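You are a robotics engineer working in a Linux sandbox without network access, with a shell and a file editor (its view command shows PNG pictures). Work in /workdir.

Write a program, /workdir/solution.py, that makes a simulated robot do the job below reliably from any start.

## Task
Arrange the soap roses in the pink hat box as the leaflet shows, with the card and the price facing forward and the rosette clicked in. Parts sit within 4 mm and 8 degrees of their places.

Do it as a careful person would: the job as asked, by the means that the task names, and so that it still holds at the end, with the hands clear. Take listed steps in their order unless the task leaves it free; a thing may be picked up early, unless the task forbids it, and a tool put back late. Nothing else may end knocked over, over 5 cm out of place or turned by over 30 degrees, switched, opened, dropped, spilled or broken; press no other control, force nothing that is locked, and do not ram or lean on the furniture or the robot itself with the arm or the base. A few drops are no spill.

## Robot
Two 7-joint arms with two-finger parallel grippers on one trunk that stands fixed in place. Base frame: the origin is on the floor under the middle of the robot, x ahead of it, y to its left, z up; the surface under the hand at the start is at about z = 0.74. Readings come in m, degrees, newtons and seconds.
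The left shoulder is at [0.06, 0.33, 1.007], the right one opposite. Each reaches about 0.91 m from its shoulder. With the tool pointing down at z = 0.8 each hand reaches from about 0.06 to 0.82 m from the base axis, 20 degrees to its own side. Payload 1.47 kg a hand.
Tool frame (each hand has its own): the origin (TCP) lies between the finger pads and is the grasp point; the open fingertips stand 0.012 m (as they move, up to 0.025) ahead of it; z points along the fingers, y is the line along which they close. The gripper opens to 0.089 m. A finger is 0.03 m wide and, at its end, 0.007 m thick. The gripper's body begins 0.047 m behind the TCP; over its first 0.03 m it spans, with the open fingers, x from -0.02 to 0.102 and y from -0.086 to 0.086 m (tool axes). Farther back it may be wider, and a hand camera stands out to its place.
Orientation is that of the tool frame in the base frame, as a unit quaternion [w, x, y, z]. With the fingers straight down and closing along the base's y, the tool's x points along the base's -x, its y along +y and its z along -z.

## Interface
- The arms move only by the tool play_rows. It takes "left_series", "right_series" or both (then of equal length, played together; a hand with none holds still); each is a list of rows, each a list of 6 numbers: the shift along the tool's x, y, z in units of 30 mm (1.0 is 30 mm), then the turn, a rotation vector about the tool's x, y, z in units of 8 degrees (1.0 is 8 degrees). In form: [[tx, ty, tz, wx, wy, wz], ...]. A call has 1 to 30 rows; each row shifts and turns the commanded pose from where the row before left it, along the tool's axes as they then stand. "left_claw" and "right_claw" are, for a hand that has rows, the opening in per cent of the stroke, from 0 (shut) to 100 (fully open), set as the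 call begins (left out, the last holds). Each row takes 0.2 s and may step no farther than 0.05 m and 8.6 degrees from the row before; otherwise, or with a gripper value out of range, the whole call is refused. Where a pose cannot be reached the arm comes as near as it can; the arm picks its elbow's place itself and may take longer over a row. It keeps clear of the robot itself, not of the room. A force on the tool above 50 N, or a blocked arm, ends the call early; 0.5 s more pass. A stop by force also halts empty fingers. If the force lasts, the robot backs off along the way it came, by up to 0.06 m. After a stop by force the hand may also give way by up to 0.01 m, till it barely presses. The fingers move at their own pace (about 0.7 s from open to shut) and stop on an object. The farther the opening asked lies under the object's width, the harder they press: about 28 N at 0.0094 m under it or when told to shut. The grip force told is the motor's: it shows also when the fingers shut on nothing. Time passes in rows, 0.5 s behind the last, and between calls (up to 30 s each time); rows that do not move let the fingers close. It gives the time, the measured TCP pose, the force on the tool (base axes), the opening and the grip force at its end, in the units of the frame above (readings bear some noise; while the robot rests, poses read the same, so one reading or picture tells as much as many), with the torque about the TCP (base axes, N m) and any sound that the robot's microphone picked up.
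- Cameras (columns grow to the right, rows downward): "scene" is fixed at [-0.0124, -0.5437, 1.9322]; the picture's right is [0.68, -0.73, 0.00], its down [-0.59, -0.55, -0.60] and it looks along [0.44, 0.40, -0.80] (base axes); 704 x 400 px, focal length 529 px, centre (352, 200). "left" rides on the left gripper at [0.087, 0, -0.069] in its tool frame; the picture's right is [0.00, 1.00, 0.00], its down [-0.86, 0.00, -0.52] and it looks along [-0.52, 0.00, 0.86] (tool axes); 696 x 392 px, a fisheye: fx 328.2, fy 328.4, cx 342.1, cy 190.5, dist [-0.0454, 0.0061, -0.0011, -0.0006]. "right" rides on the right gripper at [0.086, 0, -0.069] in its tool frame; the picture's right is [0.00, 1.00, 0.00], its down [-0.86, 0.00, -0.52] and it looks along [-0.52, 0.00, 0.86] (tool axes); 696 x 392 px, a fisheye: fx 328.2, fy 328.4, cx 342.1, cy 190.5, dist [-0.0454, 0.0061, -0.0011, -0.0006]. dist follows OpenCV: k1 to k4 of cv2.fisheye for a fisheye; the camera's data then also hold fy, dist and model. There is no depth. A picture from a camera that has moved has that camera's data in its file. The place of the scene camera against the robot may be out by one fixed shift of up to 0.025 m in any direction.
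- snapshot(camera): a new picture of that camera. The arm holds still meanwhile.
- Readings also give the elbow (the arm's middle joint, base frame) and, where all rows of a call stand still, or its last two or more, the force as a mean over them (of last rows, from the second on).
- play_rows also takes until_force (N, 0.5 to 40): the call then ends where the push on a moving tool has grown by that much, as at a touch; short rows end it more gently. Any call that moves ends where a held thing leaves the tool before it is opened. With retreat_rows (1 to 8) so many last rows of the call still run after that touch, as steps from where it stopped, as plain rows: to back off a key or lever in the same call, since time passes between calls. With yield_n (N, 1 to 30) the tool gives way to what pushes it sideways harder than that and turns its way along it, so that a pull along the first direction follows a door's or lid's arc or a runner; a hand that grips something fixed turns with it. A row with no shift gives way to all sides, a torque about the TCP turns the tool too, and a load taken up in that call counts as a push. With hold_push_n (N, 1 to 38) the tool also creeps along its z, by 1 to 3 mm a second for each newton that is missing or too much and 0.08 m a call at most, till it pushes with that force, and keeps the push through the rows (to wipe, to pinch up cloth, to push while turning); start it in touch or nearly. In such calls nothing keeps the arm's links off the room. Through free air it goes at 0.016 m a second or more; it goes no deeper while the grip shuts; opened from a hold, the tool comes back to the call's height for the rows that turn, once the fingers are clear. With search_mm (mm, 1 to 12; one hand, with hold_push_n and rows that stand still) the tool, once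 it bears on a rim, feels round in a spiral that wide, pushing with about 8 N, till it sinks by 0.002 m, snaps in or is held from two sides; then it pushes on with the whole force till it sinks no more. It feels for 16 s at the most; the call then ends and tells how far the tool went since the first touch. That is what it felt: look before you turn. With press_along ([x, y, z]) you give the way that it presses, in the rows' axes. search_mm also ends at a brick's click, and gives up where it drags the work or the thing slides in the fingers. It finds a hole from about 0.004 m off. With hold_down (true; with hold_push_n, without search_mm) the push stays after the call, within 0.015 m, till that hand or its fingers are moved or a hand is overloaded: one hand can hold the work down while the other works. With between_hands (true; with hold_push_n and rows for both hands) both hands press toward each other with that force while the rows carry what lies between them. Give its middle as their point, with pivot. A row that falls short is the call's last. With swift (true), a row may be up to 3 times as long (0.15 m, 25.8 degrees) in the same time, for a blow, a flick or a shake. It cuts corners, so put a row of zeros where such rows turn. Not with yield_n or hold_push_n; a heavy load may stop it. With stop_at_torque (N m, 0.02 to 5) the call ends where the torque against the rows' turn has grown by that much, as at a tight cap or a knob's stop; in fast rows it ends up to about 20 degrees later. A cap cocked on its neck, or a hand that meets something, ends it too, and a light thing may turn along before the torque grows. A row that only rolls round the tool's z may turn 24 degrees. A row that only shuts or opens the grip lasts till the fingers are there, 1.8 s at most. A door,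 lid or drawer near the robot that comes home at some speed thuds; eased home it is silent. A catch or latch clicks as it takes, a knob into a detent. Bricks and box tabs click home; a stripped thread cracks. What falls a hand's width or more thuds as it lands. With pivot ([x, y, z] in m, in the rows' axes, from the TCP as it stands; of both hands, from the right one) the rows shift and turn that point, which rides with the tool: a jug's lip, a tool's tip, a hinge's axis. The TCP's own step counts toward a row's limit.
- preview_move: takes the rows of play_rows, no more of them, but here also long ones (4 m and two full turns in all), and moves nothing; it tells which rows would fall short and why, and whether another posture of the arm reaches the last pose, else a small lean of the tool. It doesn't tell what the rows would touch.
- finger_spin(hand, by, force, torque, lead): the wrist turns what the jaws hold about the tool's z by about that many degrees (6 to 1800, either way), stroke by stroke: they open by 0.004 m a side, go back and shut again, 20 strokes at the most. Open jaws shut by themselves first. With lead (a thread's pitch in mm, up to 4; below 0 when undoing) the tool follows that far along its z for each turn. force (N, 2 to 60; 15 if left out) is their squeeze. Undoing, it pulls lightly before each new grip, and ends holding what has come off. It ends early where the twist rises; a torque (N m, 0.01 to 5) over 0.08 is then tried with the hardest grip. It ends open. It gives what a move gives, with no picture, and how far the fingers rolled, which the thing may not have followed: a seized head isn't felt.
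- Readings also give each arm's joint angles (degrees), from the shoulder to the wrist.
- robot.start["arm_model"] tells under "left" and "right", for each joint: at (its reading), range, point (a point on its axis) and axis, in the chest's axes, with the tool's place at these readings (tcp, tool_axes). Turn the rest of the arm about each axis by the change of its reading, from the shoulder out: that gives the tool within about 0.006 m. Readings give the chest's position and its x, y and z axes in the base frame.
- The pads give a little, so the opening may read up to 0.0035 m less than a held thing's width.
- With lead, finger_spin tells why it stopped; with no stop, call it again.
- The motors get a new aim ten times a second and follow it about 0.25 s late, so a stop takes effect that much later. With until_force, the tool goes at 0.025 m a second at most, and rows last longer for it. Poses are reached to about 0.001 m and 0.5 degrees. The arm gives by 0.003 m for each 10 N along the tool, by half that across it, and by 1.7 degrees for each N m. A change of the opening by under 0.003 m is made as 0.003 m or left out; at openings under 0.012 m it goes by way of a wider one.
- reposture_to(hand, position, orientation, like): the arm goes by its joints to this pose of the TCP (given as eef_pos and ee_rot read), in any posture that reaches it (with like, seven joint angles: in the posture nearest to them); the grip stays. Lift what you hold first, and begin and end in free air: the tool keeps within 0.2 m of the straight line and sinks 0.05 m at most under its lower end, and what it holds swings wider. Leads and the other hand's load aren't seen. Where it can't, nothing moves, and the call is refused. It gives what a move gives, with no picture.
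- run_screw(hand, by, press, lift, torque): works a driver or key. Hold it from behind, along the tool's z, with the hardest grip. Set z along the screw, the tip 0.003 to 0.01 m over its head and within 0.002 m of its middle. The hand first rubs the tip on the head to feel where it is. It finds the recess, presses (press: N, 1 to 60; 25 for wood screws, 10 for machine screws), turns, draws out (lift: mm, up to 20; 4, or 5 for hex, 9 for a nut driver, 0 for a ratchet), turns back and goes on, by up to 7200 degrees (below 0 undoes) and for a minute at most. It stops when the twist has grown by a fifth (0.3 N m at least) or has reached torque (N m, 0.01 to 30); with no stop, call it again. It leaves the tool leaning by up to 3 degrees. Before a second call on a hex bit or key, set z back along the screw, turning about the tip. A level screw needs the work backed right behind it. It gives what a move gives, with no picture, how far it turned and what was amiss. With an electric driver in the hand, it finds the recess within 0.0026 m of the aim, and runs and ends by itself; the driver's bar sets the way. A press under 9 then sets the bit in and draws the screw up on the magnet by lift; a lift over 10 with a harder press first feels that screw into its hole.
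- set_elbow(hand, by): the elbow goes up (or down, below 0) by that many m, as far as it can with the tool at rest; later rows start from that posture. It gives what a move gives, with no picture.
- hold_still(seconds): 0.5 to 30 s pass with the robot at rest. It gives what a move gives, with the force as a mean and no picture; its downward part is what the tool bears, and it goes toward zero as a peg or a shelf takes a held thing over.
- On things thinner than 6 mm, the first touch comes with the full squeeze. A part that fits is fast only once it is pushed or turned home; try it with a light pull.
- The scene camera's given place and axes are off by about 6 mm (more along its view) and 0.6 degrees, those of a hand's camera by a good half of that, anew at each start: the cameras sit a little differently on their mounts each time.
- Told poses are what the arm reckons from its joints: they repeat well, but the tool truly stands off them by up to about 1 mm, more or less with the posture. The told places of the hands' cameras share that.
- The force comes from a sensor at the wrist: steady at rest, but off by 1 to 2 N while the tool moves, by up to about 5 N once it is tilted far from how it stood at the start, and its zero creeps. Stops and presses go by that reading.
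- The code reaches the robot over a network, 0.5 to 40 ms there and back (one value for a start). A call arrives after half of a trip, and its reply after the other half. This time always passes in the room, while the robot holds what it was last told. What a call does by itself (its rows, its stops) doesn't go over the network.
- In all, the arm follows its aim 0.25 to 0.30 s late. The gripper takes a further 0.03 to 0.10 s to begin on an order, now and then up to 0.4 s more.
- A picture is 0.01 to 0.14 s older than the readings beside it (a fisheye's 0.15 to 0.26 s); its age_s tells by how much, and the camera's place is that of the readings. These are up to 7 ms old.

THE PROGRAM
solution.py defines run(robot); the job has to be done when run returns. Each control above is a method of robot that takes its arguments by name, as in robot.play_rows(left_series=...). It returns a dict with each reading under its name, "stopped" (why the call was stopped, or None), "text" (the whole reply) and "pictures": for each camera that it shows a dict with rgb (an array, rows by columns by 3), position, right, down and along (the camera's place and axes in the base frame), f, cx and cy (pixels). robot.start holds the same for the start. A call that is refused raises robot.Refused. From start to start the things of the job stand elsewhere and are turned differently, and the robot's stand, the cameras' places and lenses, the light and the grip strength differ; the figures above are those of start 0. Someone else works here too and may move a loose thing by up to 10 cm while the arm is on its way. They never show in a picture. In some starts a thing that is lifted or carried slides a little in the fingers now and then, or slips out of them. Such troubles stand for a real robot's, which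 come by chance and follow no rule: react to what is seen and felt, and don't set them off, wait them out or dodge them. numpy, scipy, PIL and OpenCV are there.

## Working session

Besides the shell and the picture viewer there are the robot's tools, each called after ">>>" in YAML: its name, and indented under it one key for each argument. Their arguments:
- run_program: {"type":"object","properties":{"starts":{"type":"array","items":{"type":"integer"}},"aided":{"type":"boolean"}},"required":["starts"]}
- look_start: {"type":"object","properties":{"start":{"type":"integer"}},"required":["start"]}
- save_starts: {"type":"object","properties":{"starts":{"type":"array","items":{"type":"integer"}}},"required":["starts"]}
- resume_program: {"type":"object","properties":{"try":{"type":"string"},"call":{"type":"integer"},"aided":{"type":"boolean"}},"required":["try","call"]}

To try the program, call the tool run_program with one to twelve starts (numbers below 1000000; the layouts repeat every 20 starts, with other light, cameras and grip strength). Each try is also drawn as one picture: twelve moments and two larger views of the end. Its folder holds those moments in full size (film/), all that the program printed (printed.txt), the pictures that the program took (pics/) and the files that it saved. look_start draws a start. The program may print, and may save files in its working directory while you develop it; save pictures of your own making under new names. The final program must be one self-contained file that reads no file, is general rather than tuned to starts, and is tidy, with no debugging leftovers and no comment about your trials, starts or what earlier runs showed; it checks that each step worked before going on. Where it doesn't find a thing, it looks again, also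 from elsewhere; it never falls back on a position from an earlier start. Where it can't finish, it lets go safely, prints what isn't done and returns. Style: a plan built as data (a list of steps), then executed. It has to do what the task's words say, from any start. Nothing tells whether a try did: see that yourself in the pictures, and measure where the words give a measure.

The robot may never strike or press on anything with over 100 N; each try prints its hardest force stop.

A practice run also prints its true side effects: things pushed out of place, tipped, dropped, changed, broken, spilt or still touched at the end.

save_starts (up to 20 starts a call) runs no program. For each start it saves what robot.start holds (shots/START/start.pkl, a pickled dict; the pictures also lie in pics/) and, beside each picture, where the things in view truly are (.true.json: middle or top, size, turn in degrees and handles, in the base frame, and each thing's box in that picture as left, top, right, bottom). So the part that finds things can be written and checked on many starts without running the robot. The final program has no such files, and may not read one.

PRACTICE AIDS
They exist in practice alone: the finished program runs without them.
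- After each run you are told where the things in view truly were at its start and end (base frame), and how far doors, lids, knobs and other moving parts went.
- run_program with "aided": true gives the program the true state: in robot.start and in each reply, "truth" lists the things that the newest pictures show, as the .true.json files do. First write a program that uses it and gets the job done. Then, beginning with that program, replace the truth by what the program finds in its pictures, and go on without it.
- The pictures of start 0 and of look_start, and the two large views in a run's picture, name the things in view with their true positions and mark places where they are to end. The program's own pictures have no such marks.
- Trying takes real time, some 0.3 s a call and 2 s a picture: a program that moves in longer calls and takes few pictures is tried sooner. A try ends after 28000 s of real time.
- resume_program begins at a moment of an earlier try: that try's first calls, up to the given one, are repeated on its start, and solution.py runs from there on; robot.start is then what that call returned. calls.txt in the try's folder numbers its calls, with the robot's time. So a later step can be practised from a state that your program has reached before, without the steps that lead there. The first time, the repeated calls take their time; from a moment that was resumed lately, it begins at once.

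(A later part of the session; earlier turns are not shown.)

```bash
cd /workdir && cat src/50_arm.py src/60_grips.py
```

```text
# ---------------------------------------------------------------- the arms

class Mishap(Exception):
    """Something went wrong that looking again and another try may mend."""


class NoWay(Mishap):
    """An arm cannot get to a pose."""


def gripper_balls(width):
    pad, tip = width / 2, reach(width)
    finger = np.r_[balls(0.0035, [-0.0125, -0.004, 0.004, 0.0125], [pad + 0.0035], [tip - 0.0035, tip - 0.011]),
                   balls(0.0065, [-0.0095, 0, 0.0095], [pad + 0.0065], tip - np.array([0.018, 0.028, 0.038])),
                   balls(0.012, [0], [pad + 0.014], [tip - 0.05]), balls(0.012, [0], [pad + 0.04], [tip - 0.07])]
    return np.r_[finger, finger * [1, -1, 1, 1], balls(0.028, [0], [-0.028, 0, 0.028], [-0.075]),
                 balls(0.022, [0.055, 0.092], [0], [-0.08]), balls(0.025, [-0.038], [0], [-0.1]),
                 balls(0.043, [0], [0], [-0.12, -0.16, -0.2, -0.24])]


@cache
def vantages():
    """Directions to look along, and for each the tool's pose with the camera at the origin."""
    ways = np.concatenate([unit(ring(np.sin(a), n, -np.cos(a))) for a, n in zip(np.radians([0, 17, 33, 48, 63, 80]), [1, 6, 12, 12, 12, 12])])
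    aimed = frame(R=turn(X, -10)) @ inverse(CAMERA)
    return np.repeat(ways, 12, 0), np.concatenate([frame(R=axes(way, Y + 0.1 * X)) @ spins(12) @ aimed for way in ways])


@dataclass
class Move:
    """A way for the tool: its poses, the joint angles at the first, how awkward it is and which option it was."""
    poses: np.ndarray
    q: np.ndarray
    cost: float
    option: int


class Arm:
    def __init__(self, robot, name, scene):
        self.robot, self.name, self.scene = robot, name, scene
        self.side = 1 if name == 'left' else -1
        self.kinematics = Kinematics(robot.start['arm_model'][name], np.array(robot.start['chest position']))
        self.camera = Camera()
        self.other = self.load = self.held_at = self.grip = None
        self.heard, self.barred = '', []
        self.read(robot.start)
        self.aim, self.asked = self.pose, STROKE
        self.rest = frame([0.3, 0.44 * self.side, 1.08], axes(-Z, X))
        self.rest_q = self.kinematics.solve(self.rest)[0][0]

    @property
    def pads(self):
        return self.pose @ frame((reach(self.width) - 0.008) * Z)

    def read(self, reply):
        w, *v = reply[self.name + '_ee_rot']
        self.pose = frame(reply[self.name + '_eef_pos'] + self.camera.shift, Rotation.from_quat([*v, w]).as_matrix())
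        self.q = np.radians(reply[self.name + '_joint angles'])
        self.width, self.force = reply[self.name + '_grip_width'], np.array(reply[self.name + '_wrist_force'])
        self.heard += str(reply.get('heard') or '')
        if self.load:
            self.load.pose = self.pose @ self.held_at

    def correct(self, shift):
        """From now on this much is added to the arm's told positions."""
        self.aim = self.pose = shifted(self.pose, shift - self.camera.shift)
        self.camera.shift = shift

    def note(self, reply):
        """Takes in the reply to a call; gives why the call was stopped, if it was."""
        stopped = reply.get('stopped') or ''
        for arm in (self.other, self):
            arm.read(reply)
        for arm in (self, self.other):
            if arm.load and ('left the tool' in stopped or arm.width < arm.grip.feels[0]):
                self.aim = self.pose
                raise Mishap(f'the {arm.lose().name} slipped out of the fingers')
        return stopped

    @contextmanager
    def as_if(self, move):
        """Lets plans be made as if the arm stood where the move begins."""
        def stand(pose, q):
            self.pose, self.q, self.load.pose = pose, q, pose @ self.held_at

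        real = self.pose, self.q
        stand(move.poses[0], move.q)
        yield
        stand(*real)

    def hold(self, thing, grip):
        self.load, self.grip, self.held_at, thing.held = thing, grip, inverse(self.pose) @ thing.pose, grip.part

    def lose(self):
        thing, self.load = self.load, None
        thing.held = ''
        self.scene.forget(thing)
        return thing

    # ---- clearance

    def balls(self):
        """Spheres that fill the gripper and its load, in the tool frame."""
        load = [part.balls(self.held_at) for part in SOLIDS[self.load.kind]] if self.load else []
        return np.concatenate([gripper_balls(self.width), *load])

    def links(self, q):
        joints = self.kinematics.forward(q)[2]
        share = np.linspace(0, 1, 6)[:, None]
        return np.concatenate([joints[:, None, a] * (1 - share) + joints[:, None, b] * share for a, b in ((3, 4), (4, 5))], 1)

    def distance(self, points, ignore=()):
        """How far the points are from the bench's things and the other arm."""
        flat, other = points.reshape(-1, 3), self.other
        spheres = np.r_[carry_balls(other.pose, gripper_balls(other.width)), np.c_[other.links(other.q[None])[0], [0.055] * 12]]
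        gaps = self.scene.distance(flat, (*ignore, self.load))
        near = np.flatnonzero(cdist(flat, spheres[::8, :3]).min(1) < (0 if other in ignore else 0.25))
        gaps[near] = np.minimum(gaps[near], (cdist(flat[near], spheres[:, :3]) - spheres[:, 3]).min(1, initial=1))
        return gaps.reshape(points.shape[:-1])

    def clearance(self, poses, spheres, ignore=()):
        """The room round the spheres at each pose; the gripper's bulk also stays above the wooden racks."""
        points = carry(poses, spheres[:, :3])
        gaps = np.minimum(self.distance(points, ignore), points[..., 2] - TABLE - RACKS * (spheres[:, 2] < -0.03))
        return (gaps - spheres[:, 3]).min(1)

    def link_clearance(self, q, ignore=()):
        return self.distance(self.links(q), ignore).min(1) - 0.05

    # ---- planning

    def choose(self, paths, costs, needs, near=None, ignore=()):
        """The least awkward of the paths that the arm can follow; needs gives each pose's spheres and least clearance."""
        near = self.q if near is None else near
        for pose in self.barred:
            costs = costs + 5 * ((norm(paths[:, 0, :3, 3] - pose[:3, 3]) < 0.04) & (apart(paths[:, 0], pose) < 25))
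        order = np.argsort(costs)[:min(700, np.isfinite(costs).sum())]
        if not len(order):
            return None
        room = np.min([self.clearance(paths[order, k], spheres, ignore) - least for k, (spheres, least) in enumerate(needs)], 0)
        costs = costs.copy()
        costs[order] += 1.5 * ramp(room, 0.008, 0)
        order = sorted(order[room > 0], key=costs.__getitem__)
        best = None
        for batch in (order[k:k + 60] for k in range(0, len(order), 60)):
            if best and best.cost < costs[batch[0]] + 0.6:
                break
            first, reached = self.kinematics.solve(paths[batch, 0])
            batch, first = np.array(batch)[reached], first[reached]
            if not len(batch):
                continue
            q, strain = first, 0
            for poses in paths[batch].swapaxes(0, 1):
                q, reached = self.kinematics.follow(poses, q, steps=8)
                ends = ramp(np.minimum(q - self.kinematics.low, self.kinematics.high - q), 0.3, 0).sum(1)
                strain = np.maximum(strain, np.where(reached & (self.link_clearance(q, ignore) > 0.005), ends, np.inf))
            total = costs[batch] + strain + 0.15 * np.abs(first - near).max(1) + 0.3 * np.abs(first[:, 2])
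            k = total.argmin()
            if total[k] < (best.cost if best else np.inf):
                best = Move(paths[batch[k]], first[k], total[k], batch[k])
        return best

    def sweep(self, start, end):
        """The joint angles and the tool's poses on the straight way between two postures."""
        q = np.linspace(start, end, 3 + int(np.abs(end - start).max() / 0.06))
        return q, self.kinematics.forward(q)[0]

    def route(self, goal):
        """The shortest list of postures that leads to the goal through free air."""
        spheres = self.balls()

        def room(start, end):
            q, poses = self.sweep(start, end)
            return np.minimum(self.clearance(poses, spheres), self.link_clearance(q) + 0.01)

        def above(q):
            pose = self.kinematics.forward(q[None])[0][0]
            back = unit((self.kinematics.shoulder - pose[:3, 3]) * [1, 1, 0])
            lifts = [0.06 * Z, 0.14 * Z, 0.08 * Z + 0.06 * back, 0.16 * Z + 0.12 * back, -0.1 * pose[:3, 2], 0.1 * self.side * Y]
            raised, reached = self.kinematics.follow(np.array([shifted(pose, lift) for lift in lifts]), np.tile(q, (len(lifts), 1)))
            return [[]] + [[q] for q in raised[reached]]

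        least = min(0.018, room(self.q, self.q)[0] - 0.001, room(goal, goal)[0] - 0.001)
        if room(self.q, goal).min() > least:
            return [goal]
        between = self.kinematics.solve([shifted(self.rest, [0.05, -self.side * y, 0.04]) for y in (0, 0.2)])[0]
        between[:, 6] = (self.q[6] + goal[6]) / 2
        ways = [[self.q, *a, *b, *c, goal] for a, b, c in itertools.product(above(self.q), [[], *between[:, None]], above(goal))]
        clear = {}
        for way in sorted(ways[1:], key=lambda way: (norm(np.diff(way, axis=0)) + 0.2).sum()):
            for leg in zip(way, way[1:]):
                key = np.r_[leg].tobytes()
                if key not in clear:
                    clear[key] = room(*leg).min() > least
                if not clear[key]:
                    break
            else:
                return way[1:]
        return None

    # ---- moving

    def play(self, poses, guard=None):
        """Takes the tool through the poses, a row each and till a touch if guarded; gives why it was stopped, if it was."""
        for part in np.array_split(poses, -(-len(poses) // 30)):
            steps = inverse(np.r_[[self.aim], part[:-1]]) @ part
            rows = np.c_[steps[:, :3, 3] / 0.03, np.degrees(Rotation.from_matrix(steps[:, :3, :3]).as_rotvec()) / 8]
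            options = {'until_force': guard} if guard else {}
            stopped = self.note(self.robot.play_rows(**{self.name + '_series': rows.tolist()}, **options))
            # Rows start from the commanded pose. The measured one stands for it, unless the tool may be pressing on something.
            self.aim = part[-1] if guard and not stopped else self.pose
            if stopped:
                break
        return stopped

    def swing(self, start, goal, pose=None):
        """Takes the tool along the way that it has when the joints go straight from one posture to the other."""
        q, poses = self.sweep(start, goal)
        rows = np.maximum(norm(np.diff(poses[:, :3, 3], axis=0)) / 0.04, apart(poses[1:], poses[:-1]) / 7)
        rows = np.r_[0, np.cumsum(rows + 1e-6)]
        shares = np.interp(np.linspace(0, rows[-1], 2 + int(rows[-1]))[1:], rows, np.linspace(0, 1, len(q)))
        poses = self.kinematics.forward(start + shares[:, None] * (goal - start))[0]
        poses[-1] = poses[-1] if pose is None else pose
        if stopped := self.play(poses):
            raise Mishap(f'the {self.name} arm was stopped on its way: {stopped}')
        return norm(self.pose[:3, 3] - poses[-1, :3, 3]) < 0.005 and apart(self.pose, poses[-1]) < 3

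    def travel(self, move):
        """Takes the tool through free air to where the move begins."""
        pose = move.poses[0]
        if norm(pose[:3, 3] - self.aim[:3, 3]) < 0.025 and apart(pose, self.aim) < 15 and abs(move.q[6] - self.q[6]) < 1:
            self.slide(pose)
            return
        way = self.route(move.q)
        if not way or not all(self.swing(start, q, pose if q is way[-1] else None) for start, q in zip([self.q, *way], way)):
            self.barred.append(pose)
            raise NoWay(f'the {self.name} arm found no free way')

    def attain(self, plan, purpose):
        """Goes to where the planned move begins; plans anew if there is no way to there."""
        for _ in range(4):
            if move := plan():
                with suppress(NoWay):
                    self.travel(move)
                    return move
        raise Mishap(f'the {self.name} hand has no room to {purpose}')

    def go(self, pose):
        q, reached = self.kinematics.solve(pose)
        if not reached[0]:
            raise Mishap(f'the {self.name} arm cannot reach a pose')
        self.travel(Move(pose[None], q[0], 0, 0))

    def park(self):
        """Takes the tool out of the way and brings the elbow back to its usual place."""
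        if norm(self.pose[:3, 3] - self.rest[:3, 3]) > 0.01:
            self.go(self.rest)
        if np.abs(self.q - self.rest_q)[2:].max() > 0.3 and not self.load:
            x, y, z, w = Rotation.from_matrix(self.rest[:3, :3]).as_quat().tolist()
            with suppress(self.robot.Refused):
                self.note(self.robot.reposture_to(hand=self.name, position=self.rest[:3, 3].tolist(), orientation=[w, x, y, z],
                                                  like=np.degrees(self.rest_q).tolist()))
                self.aim = self.pose

    def slide(self, target, guard=None, pace=0.025):
        """Moves the tool straight, so far a row and till a touch if guarded; gives how far short of the target it ends."""
        step = inverse(self.aim) @ target
        step = np.r_[step[:3, 3], Rotation.from_matrix(step[:3, :3]).as_rotvec()]
        count = min(1 + int(max(norm(step[:3]) / pace, np.degrees(norm(step[3:])) / 7)), 30)
        self.play(self.aim @ nudges(np.linspace(0, 1, count + 1)[1:, None] * step), guard)
        return norm(self.pose[:3, 3] - target[:3, 3])

    def probe(self, target, guard=5.0):
        """Slides so slowly that a touch does not shift the load in the fingers."""
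        return self.slide(target, guard, pace=0.001)

    def claw(self, width):
        if width != self.asked:
            self.asked = width
            self.note(self.robot.play_rows(**{self.name + '_series': [[0] * 6], self.name + '_claw': 100 * width / STROKE}))

    def let_go(self):
        thing, self.load = self.load, None
        if thing is not self.other.load:
            thing.held = ''
        self.claw(self.grip.loose)

    def look(self):
        self.note(self.robot.hold_still(seconds=0.5))
        return Picture(self.robot.snapshot(camera=self.name)['pictures'][self.name], self.camera, self.width)

    def view(self, target, wishes, like=None, ignore=(), distance=0.17):
        """A picture of the target, taken as nearly along one of the wished directions as may be."""
        pose, q = (like.poses[0], like.q) if like else (self.pose, self.q)
        ways, tools = vantages()
        ranges = np.repeat([distance, distance + 0.05], len(ways))
        ways = np.r_[ways, ways]
        tools = shifted(np.r_[tools, tools], target - ranges[:, None] * ways)
        hidden = self.distance(target - np.arange(0.035, 0.15, 0.012)[:, None] * ways[:, None], ignore).min(1)
        costs = (angle(ways[:, None], np.array(wishes)).min(1) / 22) ** 2 + apart(tools, pose) / 100 \
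            + 10 * (ranges - distance) + 3 * ramp(hidden, 0.012, 0) + np.maximum(-tools[:, 0, 2], 0)
        self.attain(lambda: self.choose(tools[:, None], costs, [(self.balls(), 0.015)], q), 'look')
        return self.look()
# ---------------------------------------------------------------- grips and places

@dataclass
class Grip:
    """A way to hold a thing. The holds are tool poses in its frame; a roll turns them about its z axis.

    Where the pads turn the thing as they shut, sits gives the holds that it ends in.
    """
    holds: np.ndarray
    costs: np.ndarray
    rolls: np.ndarray
    part: str
    opened: float
    shut: float
    feels: tuple
    loose: float
    sits: np.ndarray = None


def grip(part, way, points, depths, flips, leans, rolls, twists=None, **openings):
    """The fingers come this way and reach so deep beyond one of the points; later choices cost more."""
    sits, holds, costs = [], [], []
    for (i, point), (j, depth), (k, flip), lean in itertools.product(enumerate(points), enumerate(depths), enumerate(flips), leans):
        for twist in twists or [0]:
            sits.append(frame(point, way @ turn(Z, flip) @ turn(Y, lean)) @ frame((depth - reach(openings['shut'])) * Z))
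            holds.append(sits[-1] @ frame(R=turn(Z, twist)))
            costs.append(0.4 * (i + j) + 0.1 * min(k, 1) + (lean / 22) ** 2 + abs(twist) / 7)
    return Grip(np.array(holds), np.array(costs), rolls, part, sits=twists and np.array(sits), **openings)


BY_KEY = grip('key', axes(-Z, Y), [[0.0017, 0, 0.0025]], [0], [0, 180], [0, -15, 15], spins(5),
              opened=0.05, shut=0.0, feels=(0.028, 0.038), loose=0.05)

# The grips by which things are put in.
LAST_GRIPS = {
    'riser': grip('tube', axes(-Z, X), [0.008 * Z], [0], [0], [0, -15, 15], spins(24),
                  opened=0.036, shut=0.009, feels=(0.0105, 0.019), loose=0.036),
    'rose': grip('head', np.eye(3), [-0.023 * Z], [0], [0], [0, -10, 10, -20, 20, -30, 30, -40, 40], spins(24),
                 opened=0.056, shut=0.033, feels=(0.036, 0.046), loose=0.048),
    'rosette': grip('rim', np.eye(3), [[0.025, 0, -0.0055]], [0.009], [180, 0], [0, -10, 10], spins(1),
                    opened=0.058, shut=0.024, feels=(0.025, 0.05), loose=0.058),
    'price': grip('faces', axes(Z, Y), [0.001 * Z], [0], [0, 180], [0, -15, 15], spins(1),
                  opened=0.016, shut=0.0, feels=(0.0006, 0.005), loose=0.012),
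    'card': grip('faces', axes(Z, Y), [-0.002 * Z], [0], [0, 180], [0, -15, 15, -30, 30], spins(1),
                 opened=0.016, shut=0.0, feels=(0.0006, 0.005), loose=0.012),
}

# The grips by which lying things are picked up for the other hand; the twisted ones serve where room is short.
FIRST_GRIPS = {
    'rose': [grip('stem', axes(-X, Z), [0.021 * Z, 0.028 * Z], [0.009, 0.006, 0.0035], [0, 180], [0, -15, 15, -30, 30], spins(24), [0],
                  opened=0.016, shut=0.0, feels=(0.002, 0.009), loose=0.024),
             grip('stem', axes(-X, Z), [0.026 * Z], [0.006, 0.0035], [0, 180], [0, -15, 15], spins(24), [-20, 20, -40, 40],
                  opened=0.04, shut=0.0, feels=(0.002, 0.009), loose=0.024)],
    'rosette': [grip('post', axes(X, Z), [0.003 * Z], [0.011, 0.007], [0, 180], [0, -15, 15, -30, 30], spins(30)[[0, 1, -1]], [0],
                     opened=0.026, shut=0.0, feels=(0.004, 0.013), loose=0.022),
                grip('post', axes(X, Z), [0.003 * Z], [0.008], [0, 180], [0, -15, 15], spins(18)[[0, 1, -1]], [-20, 20, -40, 40],
                     opened=0.046, shut=0.0, feels=(0.004, 0.013), loose=0.022)],
}

# The grips by which a thing that lies badly is moved to a free spot.
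ASIDE_GRIPS = {
    'rose': [grip('cheeks', axes(-X, Z), [-0.023 * Z], [0.005], [0, 180], [0, -15, 15, -30, 30], spins(24),
                  opened=0.052, shut=0.033, feels=(0.035, 0.046), loose=0.052),
             grip('tip', axes(-Z, X), [0.03 * Z], [0.006], [0], [0, -20, 20, -40, 40], spins(24),
                  opened=0.02, shut=0.0, feels=(0.002, 0.009), loose=0.02)],
    'rosette': [grip('edge', axes(X, Z), [[0.023, 0, -0.0055]], [0.004, 0.001], range(0, 360, 15), [0, -20, 20], spins(1),
                     opened=0.06, shut=0.024, feels=(0.025, 0.05), loose=0.06)],
}


@dataclass
class Seating:
    """Heights over its seat at which a thing hovers, meets its opening, is surely in and is let go.

    It fits in so many turns. With rest, it is moved so far the way it leans, to lie against its hole's rim.
    """
    hover: float
    meets: float
    inside: float
    drop: float
    turns: int = 1
    rest: float = 0.0


@dataclass(eq=False)
class Place:
    """Where a thing belongs, in the frame of the box or of the riser."""
    kind: str
    base: str
    pose: np.ndarray
    seating: Seating
    colour: str = ''

    def takes(self, thing):
        return (thing.kind, thing.colour) == (self.kind, self.colour)


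def standing(point):
    return frame(point, axes(-Z, X))


def leaning(hole, depth, slope):
    """A rose in this hole. It leans outward a little, which leaves room for its neighbours."""
    up = unit(Z + slope * unit(hole))
    return frame(hole - depth * Z + 0.041 * up, axes(-up, X))


ON_KEY = Place('riser', 'box', frame(RISER_HEIGHT * Z), Seating(0.06, 0.010, 0.013, 0.006, 5))
IN_SOCKET = Place('rosette', 'box', standing(SOCKET + 0.006 * Z), Seating(0.07, 0.017, 0.007, 0.002))
IN_POCKET = Place('price', 'box', standing(POCKET + 0.035 * Z), Seating(0.07, 0.023, 0.010, -0.002))
IN_FOAM = [Place('rose', 'box', leaning(hole, 0.024, 0.06), Seating(0.10, 0.024, 0.017, 0.010, 24), ('pink', 'cream')[k % 2])
           for k, hole in enumerate(OUTER_HOLES)]
IN_RISER = [Place('rose', 'riser', leaning(hole, 0.018, 0.08), Seating(0.10, 0.018, 0.010, -0.005, 24, 0.002), 'red')
            for hole in INNER_HOLES]
IN_TUBE = Place('card', 'riser', standing(0.097 * Z), Seating(0.10, 0.030, 0.015, -0.003))
```

```bash
cd /workdir && sed -n 1,300p src/70_job.py
```

```text
# ---------------------------------------------------------------- the job

# Where the left camera stands to look over the bench, and how far it looks back; the right one mirrors it.
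SURVEY = [(0.47, 0.41, 0.34), (0.58, 0.46, 0), (0.77, 0.40, 0), (0.75, 0.13, 0), (0.57, 0.18, 0), (0.43, 0.11, 0.22)]
FINDERS = {
    'rose': find_roses,
    'rosette': lambda pictures, colour: find_rosette(pictures),
    'card': lambda pictures, colour: find_sheets(pictures, 'card', TABLE + 0.105, 0.056),
    'price': lambda pictures, colour: find_sheets(pictures, 'price', TABLE + 0.065, 0.042),
}
# How far a found thing may be off, along and about its own axes.
LYING_SLACK = {'rose': [0.004, 0.004, 0.004, 0.1, 0.1, 0], 'rosette': [0.004, 0.004, 0.004, 0.2, 0.2, 0.2]}
STANDING_SLACK = {'rose': [0.004, 0.004, 0.001, 0.02, 0.02, 0], 'rosette': LYING_SLACK['rosette'],
                  'card': [0.003, 0.003, 0.001, 0.03, 0.03, 0.08], 'price': [0.003, 0.003, 0.001, 0.03, 0.03, 0.08]}
# How far a held thing may be off, along and about the tool's axes, by the part that is held.
HELD_SLACK = {'stem': [0.002, 0.0015, 0.002, 0.02, 0.04, 0.02], 'post': [0.003, 0.0015, 0.003, 0.02, 0.12, 0.02],
              'head': [0.002, 0.0007, 0.002, 0.06, 0.1, 0], 'rim': [0.003, 0.0005, 0.003, 0.01, 0.1, 0.05],
              'faces': [0.002, 0.0004, 0.002, 0.005, 0.06, 0.005]}
# The axis that points down when a thing is laid on the bench.
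RESTS = {'riser': -Z, 'rose': X, 'rosette': X, 'price': X, 'card': X}


@dataclass
class Transfer:
    thing: Thing
    arm: Arm
    grip: Grip
    move: Move
    cost: float


class Job:
    def __init__(self, robot, places):
        self.scene, self.places = Scene(), places
        self.arms = left, right = Arm(robot, 'left', self.scene), Arm(robot, 'right', self.scene)
        left.other, right.other = right, left
        self.box, self.snapped, self.troubles = None, False, []

    @property
    def holder(self):
        return next((arm for arm in self.arms if arm.load), None)

    @property
    def seated_riser(self):
        return next((thing for thing in self.scene.things if thing.kind == 'riser' and thing.place), None)

    def thing(self, kind):
        return next((thing for thing in self.scene.things if thing.kind == kind), None)

    def filling(self, place):
        return next((thing for thing in self.scene.things if thing.place is place), None)

    def seat_of(self, place):
        return self.thing(place.base).pose @ place.pose

    def troubles_with(self, thing):
        """How often picking something up has failed where this thing is."""
        return sum(norm(spot - thing.at) < 0.025 for spot in self.troubles)

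    def nearest_arm(self, point):
        return self.arms[0 if point[1] > 0 else 1]

    # ---- looking

    def survey(self):
        pictures = []
        for arm in self.arms:
            arm.claw(0.0)
            arm.other.park()
            own = []
            for x, y, back in SURVEY:
                arm.go(frame([x, y * arm.side, 1.09], axes(-Z - back * X, -Y)) @ inverse(CAMERA))
                own.append(arm.look())
            if arm.camera.wood is None:
                learn_wood(arm.camera, own)
            pictures += own
        if self.box is None:
            pose = find_box(pictures)
            if pose is None:
                raise Mishap('the box is not in sight')
            seen = np.array([self.calibrate(arm, pose) for arm in self.arms[::-1]])
            if norm(seen[0] - seen[1]) > 0.006:
                raise Mishap('the box moved while the cameras were set')
            for arm, at in zip(self.arms[::-1], seen):
                arm.correct(np.r_[seen.mean(0)[:2], FOAM] - at)
            if (pose := find_box(pictures)) is None:
                raise Mishap('the box is not in sight')
            self.box = Thing('box', pose)
            self.scene.things = [self.box]
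        else:
            self.track_box(sorted(pictures, key=lambda picture: norm(picture.eye - self.box.at))[:4])
        self.take_stock(pictures)
        self.scene.learn_heights(pictures)

    def calibrate(self, arm, box):
        """Shows the box's holes to the hand's camera from sides and turns that differ as much as may be."""
        arm.other.park()
        ways, tools = vantages()
        tools = shifted(tools, box[:3, 3] - 0.23 * ways)[ways[:, 2] < -0.8]
        costs, pictures = np.zeros(len(tools)), []
        for _ in range(5):
            arm.attain(lambda: arm.choose(tools[:, None], costs, [(arm.balls(), 0.02)]), 'look')
            pictures.append(arm.look())
            costs += 6 * np.exp(-(apart(tools, arm.pose) / 50) ** 2)
        if (seen := calibrate(arm.camera, pictures, box)) is None:
            raise Mishap('the box moved while the cameras were set')
        return seen

    def take_stock(self, pictures):
        """Lists the loose things that are still needed."""
        things = self.scene.things = [thing for thing in self.scene.things if thing.place or thing is self.box]
        if not self.thing('riser') and (pose := find_riser(pictures, self.box.pose)) is not None:
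            things.append(Thing('riser', pose))
        needed = [(place.kind, place.colour) for place in self.places if not self.filling(place) and place.kind != 'riser']
        found = [thing for kind, colour in dict.fromkeys(needed) for thing in FINDERS[kind](pictures, colour)]
        for thing in sorted(found, key=lambda thing: -thing.score * 0.8 ** self.troubles_with(thing)):
            middle = thing.solids[0].pose[:3, 3]
            room = 0.03 if thing.kind in ('card', 'price') else 0.012
            taken = any(other.solids[0].distance(np.r_[middle[:2], other.solids[0].pose[2, 3]]) < (room if other is self.box else 0.012)
                        for other in things)
            if (thing.kind, thing.colour) in needed and not taken and thing.score > 0.2:
                needed.remove((thing.kind, thing.colour))
                things.append(thing)
        if (rosette := self.thing('rosette')) and not rosette.place:
            self.orient(rosette, nearest_views(pictures, rosette.at, 4))
        self.scene.boards = find_boards(pictures, [thing for thing in things if thing.upright and not thing.place and thing.kind != 'riser'])

    def orient(self, rosette, pictures):
        """Finds the way that the pin of the lying rosette points."""
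        middle = rosette.solids[0].pose[:3, 3]
        sight = Sight(rosette.coats, pictures, rosette.pose, step=0.0008)
        starts = [frame(middle, axes(way, -Z)) @ frame(-SOLIDS['rosette'][0].pose[:3, 3]) for way in ring(1, 8)]
        poses = np.array([sight.fit(pose, [0.003] * 3 + [0.3] * 3, shifted(pose, middle - pose[:3, 3]), 12) for pose in starts])
        rosette.pose = poses[sight.score(poses).argmax()]

    def locate(self, thing, pictures):
        """Measures a thing that is about where it was thought to be."""
        holder = self.holder if thing.held else None
        if thing.kind == 'riser':
            pose, count = fit_ring(pictures, INNER_HOLES, thing.pose, [0.01, 0.01, 0.005, 0.05, 0.05, 0.2])
            found = count >= 6
        else:
            sight = Sight(thing.coats, pictures, thing.pose)
            slack = HELD_SLACK[thing.held] if holder else STANDING_SLACK[thing.kind] if thing.upright else LYING_SLACK[thing.kind]
            pose = sight.fit(thing.pose, slack, holder.pads if holder else None)
            match = sight.match(pose)
            found = match.mean(0).min() > (0.3 if thing.held == 'head' else 0.45) and match[-1].max() > 0.3
        if not found:
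            raise Mishap(f'the {thing.name} is not where it was expected')
        thing.pose = pose
        if holder:
            holder.hold(thing, holder.grip)

    def measure_box(self, pictures):
        """The box's pose by its open holes, and how many of the holes in sight bear that out and how many do not."""
        holes, riser = OUTER_HOLES, self.seated_riser
        sightings = [(picture, find_holes(picture, self.box.at + 0.014 * Z, 0.11)) for picture in pictures]
        if riser:
            holes = np.r_[holes, carry(inverse(self.box.pose) @ riser.pose, np.r_[INNER_HOLES, [TUBE * Z]])]
            sightings += [(picture, find_holes(picture, riser.at + TUBE * Z, 0.02, 'paper')) for picture in pictures]
        level = shifted(self.box.pose, (FOAM - self.box.at[2]) * Z)
        pose, count = fit_holes(sightings, holes, level, np.array([0.002, 0.002, 0.0003, 0, 0, 0.005]))
        return pose, count, sum(len(pixels) for _, pixels in sightings) - count

    def align(self, pictures):
        """Corrects the place of the box and all in it; tells whether the pictures show it there."""
        pose, agree, disagree = self.measure_box(pictures)
        if agree > disagree:
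            self.move_box(pose)
        return agree > disagree

    def track_box(self, pictures):
        """Finds the box after it may have been shifted: roughly by its foam and its roses, then by its holes."""
        roses = [thing for thing in self.scene.things if thing.place and thing.kind == 'rose']
        foam = carry(self.box.pose, np.r_[ring(0.088, 20), ring(0.045, 10, RISER_HEIGHT * bool(self.seated_riser))])
        for rose in roses:
            foam = foam[norm((foam - rose.at)[:, :2]) > 0.035]
        marks = [('foam', foam), *[(rose.colour, rose.at + ring(0.014, 6, 0.03)) for rose in roses]]
        shifts = level_grid(0, 0.13, 0.004).reshape(-1, 1, 3)
        score = sum(vote(pictures, colour, shifts + points).sum(1) for colour, points in marks)
        pose = shifted(self.box.pose, shifts[score.argmax(), 0])
        before = self.box.pose
        for trial in (fit_ring(pictures, OUTER_HOLES, pose, [0.01, 0.01, 0.0005, 0, 0, 0.1], 0.02)[0], pose, before):
            self.move_box(trial)
            if self.align(pictures):
                return True
        return False

    def find_box_again(self, arm):
        arm.other.park()
        for _ in range(2):
            if self.track_box([arm.view(self.box.at, [-Z + 0.25 * side * Y], distance=0.27) for side in (1, -1)]):
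                return
        raise Mishap('the box is not in sight')

    def move_box(self, pose):
        change = pose @ inverse(self.box.pose)
        for thing in self.scene.things:
            if thing.place or thing is self.box:
                thing.pose = change @ thing.pose

    # ---- planning

    def plan_take(self, arm, thing, grip):
        """The best way in to the thing and up again: hover, near, grip, lifted."""
        held = bool(thing.held)
        tools = (thing.pose @ grip.rolls[:, None] @ grip.holds).reshape(-1, 4, 4)
        costs = np.tile(grip.costs, len(grip.rolls)) + (0 if held else (angle(tools[:, :3, 2], -Z) / 35) ** 2)
        paths = np.stack([tools @ frame(-0.055 * Z), tools @ frame(-0.025 * Z), tools, shifted(tools, (0 if held else 0.05) * Z)], 1)
        spheres = gripper_balls(grip.opened)
        needs = [(spheres, 0.008), (spheres, 0.0005), (spheres, 0.0005), (spheres, -0.01)]
        return arm.choose(paths, costs, needs, ignore=[] if held else [arm.other])

    def plan_put(self, arm, place, hold):
        """The best way down to the place for a thing with this hold: hover, let go."""
        seating = place.seating
        tools = self.seat_of(place) @ spins(seating.turns) @ hold
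        paths = np.stack([shifted(tools, seating.hover * Z), shifted(tools, max(seating.drop, 0) * Z)], 1)
        spheres = gripper_balls(LAST_GRIPS[place.kind].loose)
        return arm.choose(paths, np.zeros(len(tools)), [(spheres, 0.012), (spheres, -0.001)], ignore=[arm.other])

    def last_grip(self, arm, place):
        """The grip by which this arm can put a thing in the place; each hold bears the cost of that."""
        grip = LAST_GRIPS[place.kind]
        puts = [self.plan_put(arm, place, hold) for hold in grip.holds]
        return replace(grip, costs=grip.costs + [put.cost if put else np.inf for put in puts])

    def plan_transfer(self, place, things):
        """Which thing goes to the place, by which hands and with which grips."""
        lasts, plans = {arm: self.last_grip(arm, place) for arm in self.arms}, []
        for thing in things:
            troubles = self.troubles_with(thing)
            for arm in self.arms:
                ways = [(lasts[arm], 4 * troubles + (0 if thing.upright else 5))]
                if not thing.upright:
                    ways += [(grip, 4 * troubles + 1 + lasts[arm.other].costs.min()) for grip in FIRST_GRIPS.get(thing.kind, [])]
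                    ways += [(grip, 2 * troubles + 10) for grip in ASIDE_GRIPS.get(thing.kind, [])]
                for grip, more in ways:
                    if more < min([np.inf] + [plan.cost for plan in plans]) and (move := self.plan_take(arm, thing, grip)):
                        plans.append(Transfer(thing, arm, grip, move, move.cost + more))
            if any(plan.cost < 5 for plan in plans):
                break
        return min(plans, key=lambda plan: plan.cost, default=None)

    # ---- picking up

    def side_views(self, arm, thing, move, count):
        """Pictures from beside the line of sight that the hand will have when it hovers over the thing."""
        hover = move.poses[0]
        sight = unit(thing.at - carry(hover, CAMERA[:3, 3]))
        wishes = [sight + side * 0.8 * hover[:3, 1] for side in (1, -1)]
        return [arm.view(thing.at, some, move, [thing]) for some in ([wishes] if count == 1 else [wishes[:1], wishes[1:]])]

    def close_on(self, arm, thing, grip):
        """Goes in to the measured thing and shuts the fingers."""
        move = arm.attain(lambda: self.plan_take(arm, thing, grip), f'grip the {thing.name}')
        arm.claw(grip.opened)
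        if arm.slide(move.poses[2], guard=4) > 0.003 and arm.slide(move.poses[2], guard=4) > 0.003:
            arm.slide(move.poses[0])
            arm.barred.append(move.poses[0])
            raise Mishap(f'the fingers met something at the {thing.name}')
        arm.claw(grip.shut)
        if not grip.feels[0] < arm.width < grip.feels[1]:
            arm.claw(grip.opened)
            arm.slide(move.poses[0])
            raise Mishap(f'the fingers missed the {thing.name}')
        if grip.sits is not None:
            thing.pose = arm.pose @ inverse(grip.sits[move.option % len(grip.sits)])
        arm.hold(thing, grip)
        return move

    def pick_up(self, arm, thing, grip, move):
        """Measures the thing from the side and from above, grips it and lifts it."""
        arm.other.park()
        pictures = self.side_views(arm, thing, move, 1 if thing.kind == 'rose' else 2)
        if thing.kind == 'rosette' and not thing.upright:
            self.orient(thing, pictures)
        arm.attain(lambda: self.plan_take(arm, thing, grip), f'grip the {thing.name}')
        arm.claw(grip.opened)
        self.locate(thing, pictures + [arm.look()])
        arm.slide(self.close_on(arm, thing, grip).poses[3])

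    def fetch(self, place):
        """Gets a thing for the place into a hand that can put it in."""
        if not self.holder:
            things = [thing for thing in self.scene.things if place.takes(thing) and not thing.place]
            if not things:
                raise Mishap('it is not in sight')
            plan = self.plan_transfer(place, sorted(things, key=lambda thing: (not thing.upright, norm(thing.at - self.box.at))))
            if plan is None:
                raise Mishap('no hand can bring it there')
            self.troubles.append(plan.thing.at.copy())
            self.pick_up(plan.arm, plan.thing, plan.grip, plan.move)
            self.troubles.pop()
            if any(plan.grip is grip for grip in ASIDE_GRIPS.get(place.kind, [])):
                self.set_down(plan.arm)
                raise Mishap(f'the {plan.thing.name} lay badly and was moved to a free spot')
        if self.holder.load.held != LAST_GRIPS[place.kind].part:
            self.hand_over(self.holder, self.last_grip(self.holder.other, place))
        return self.holder
```

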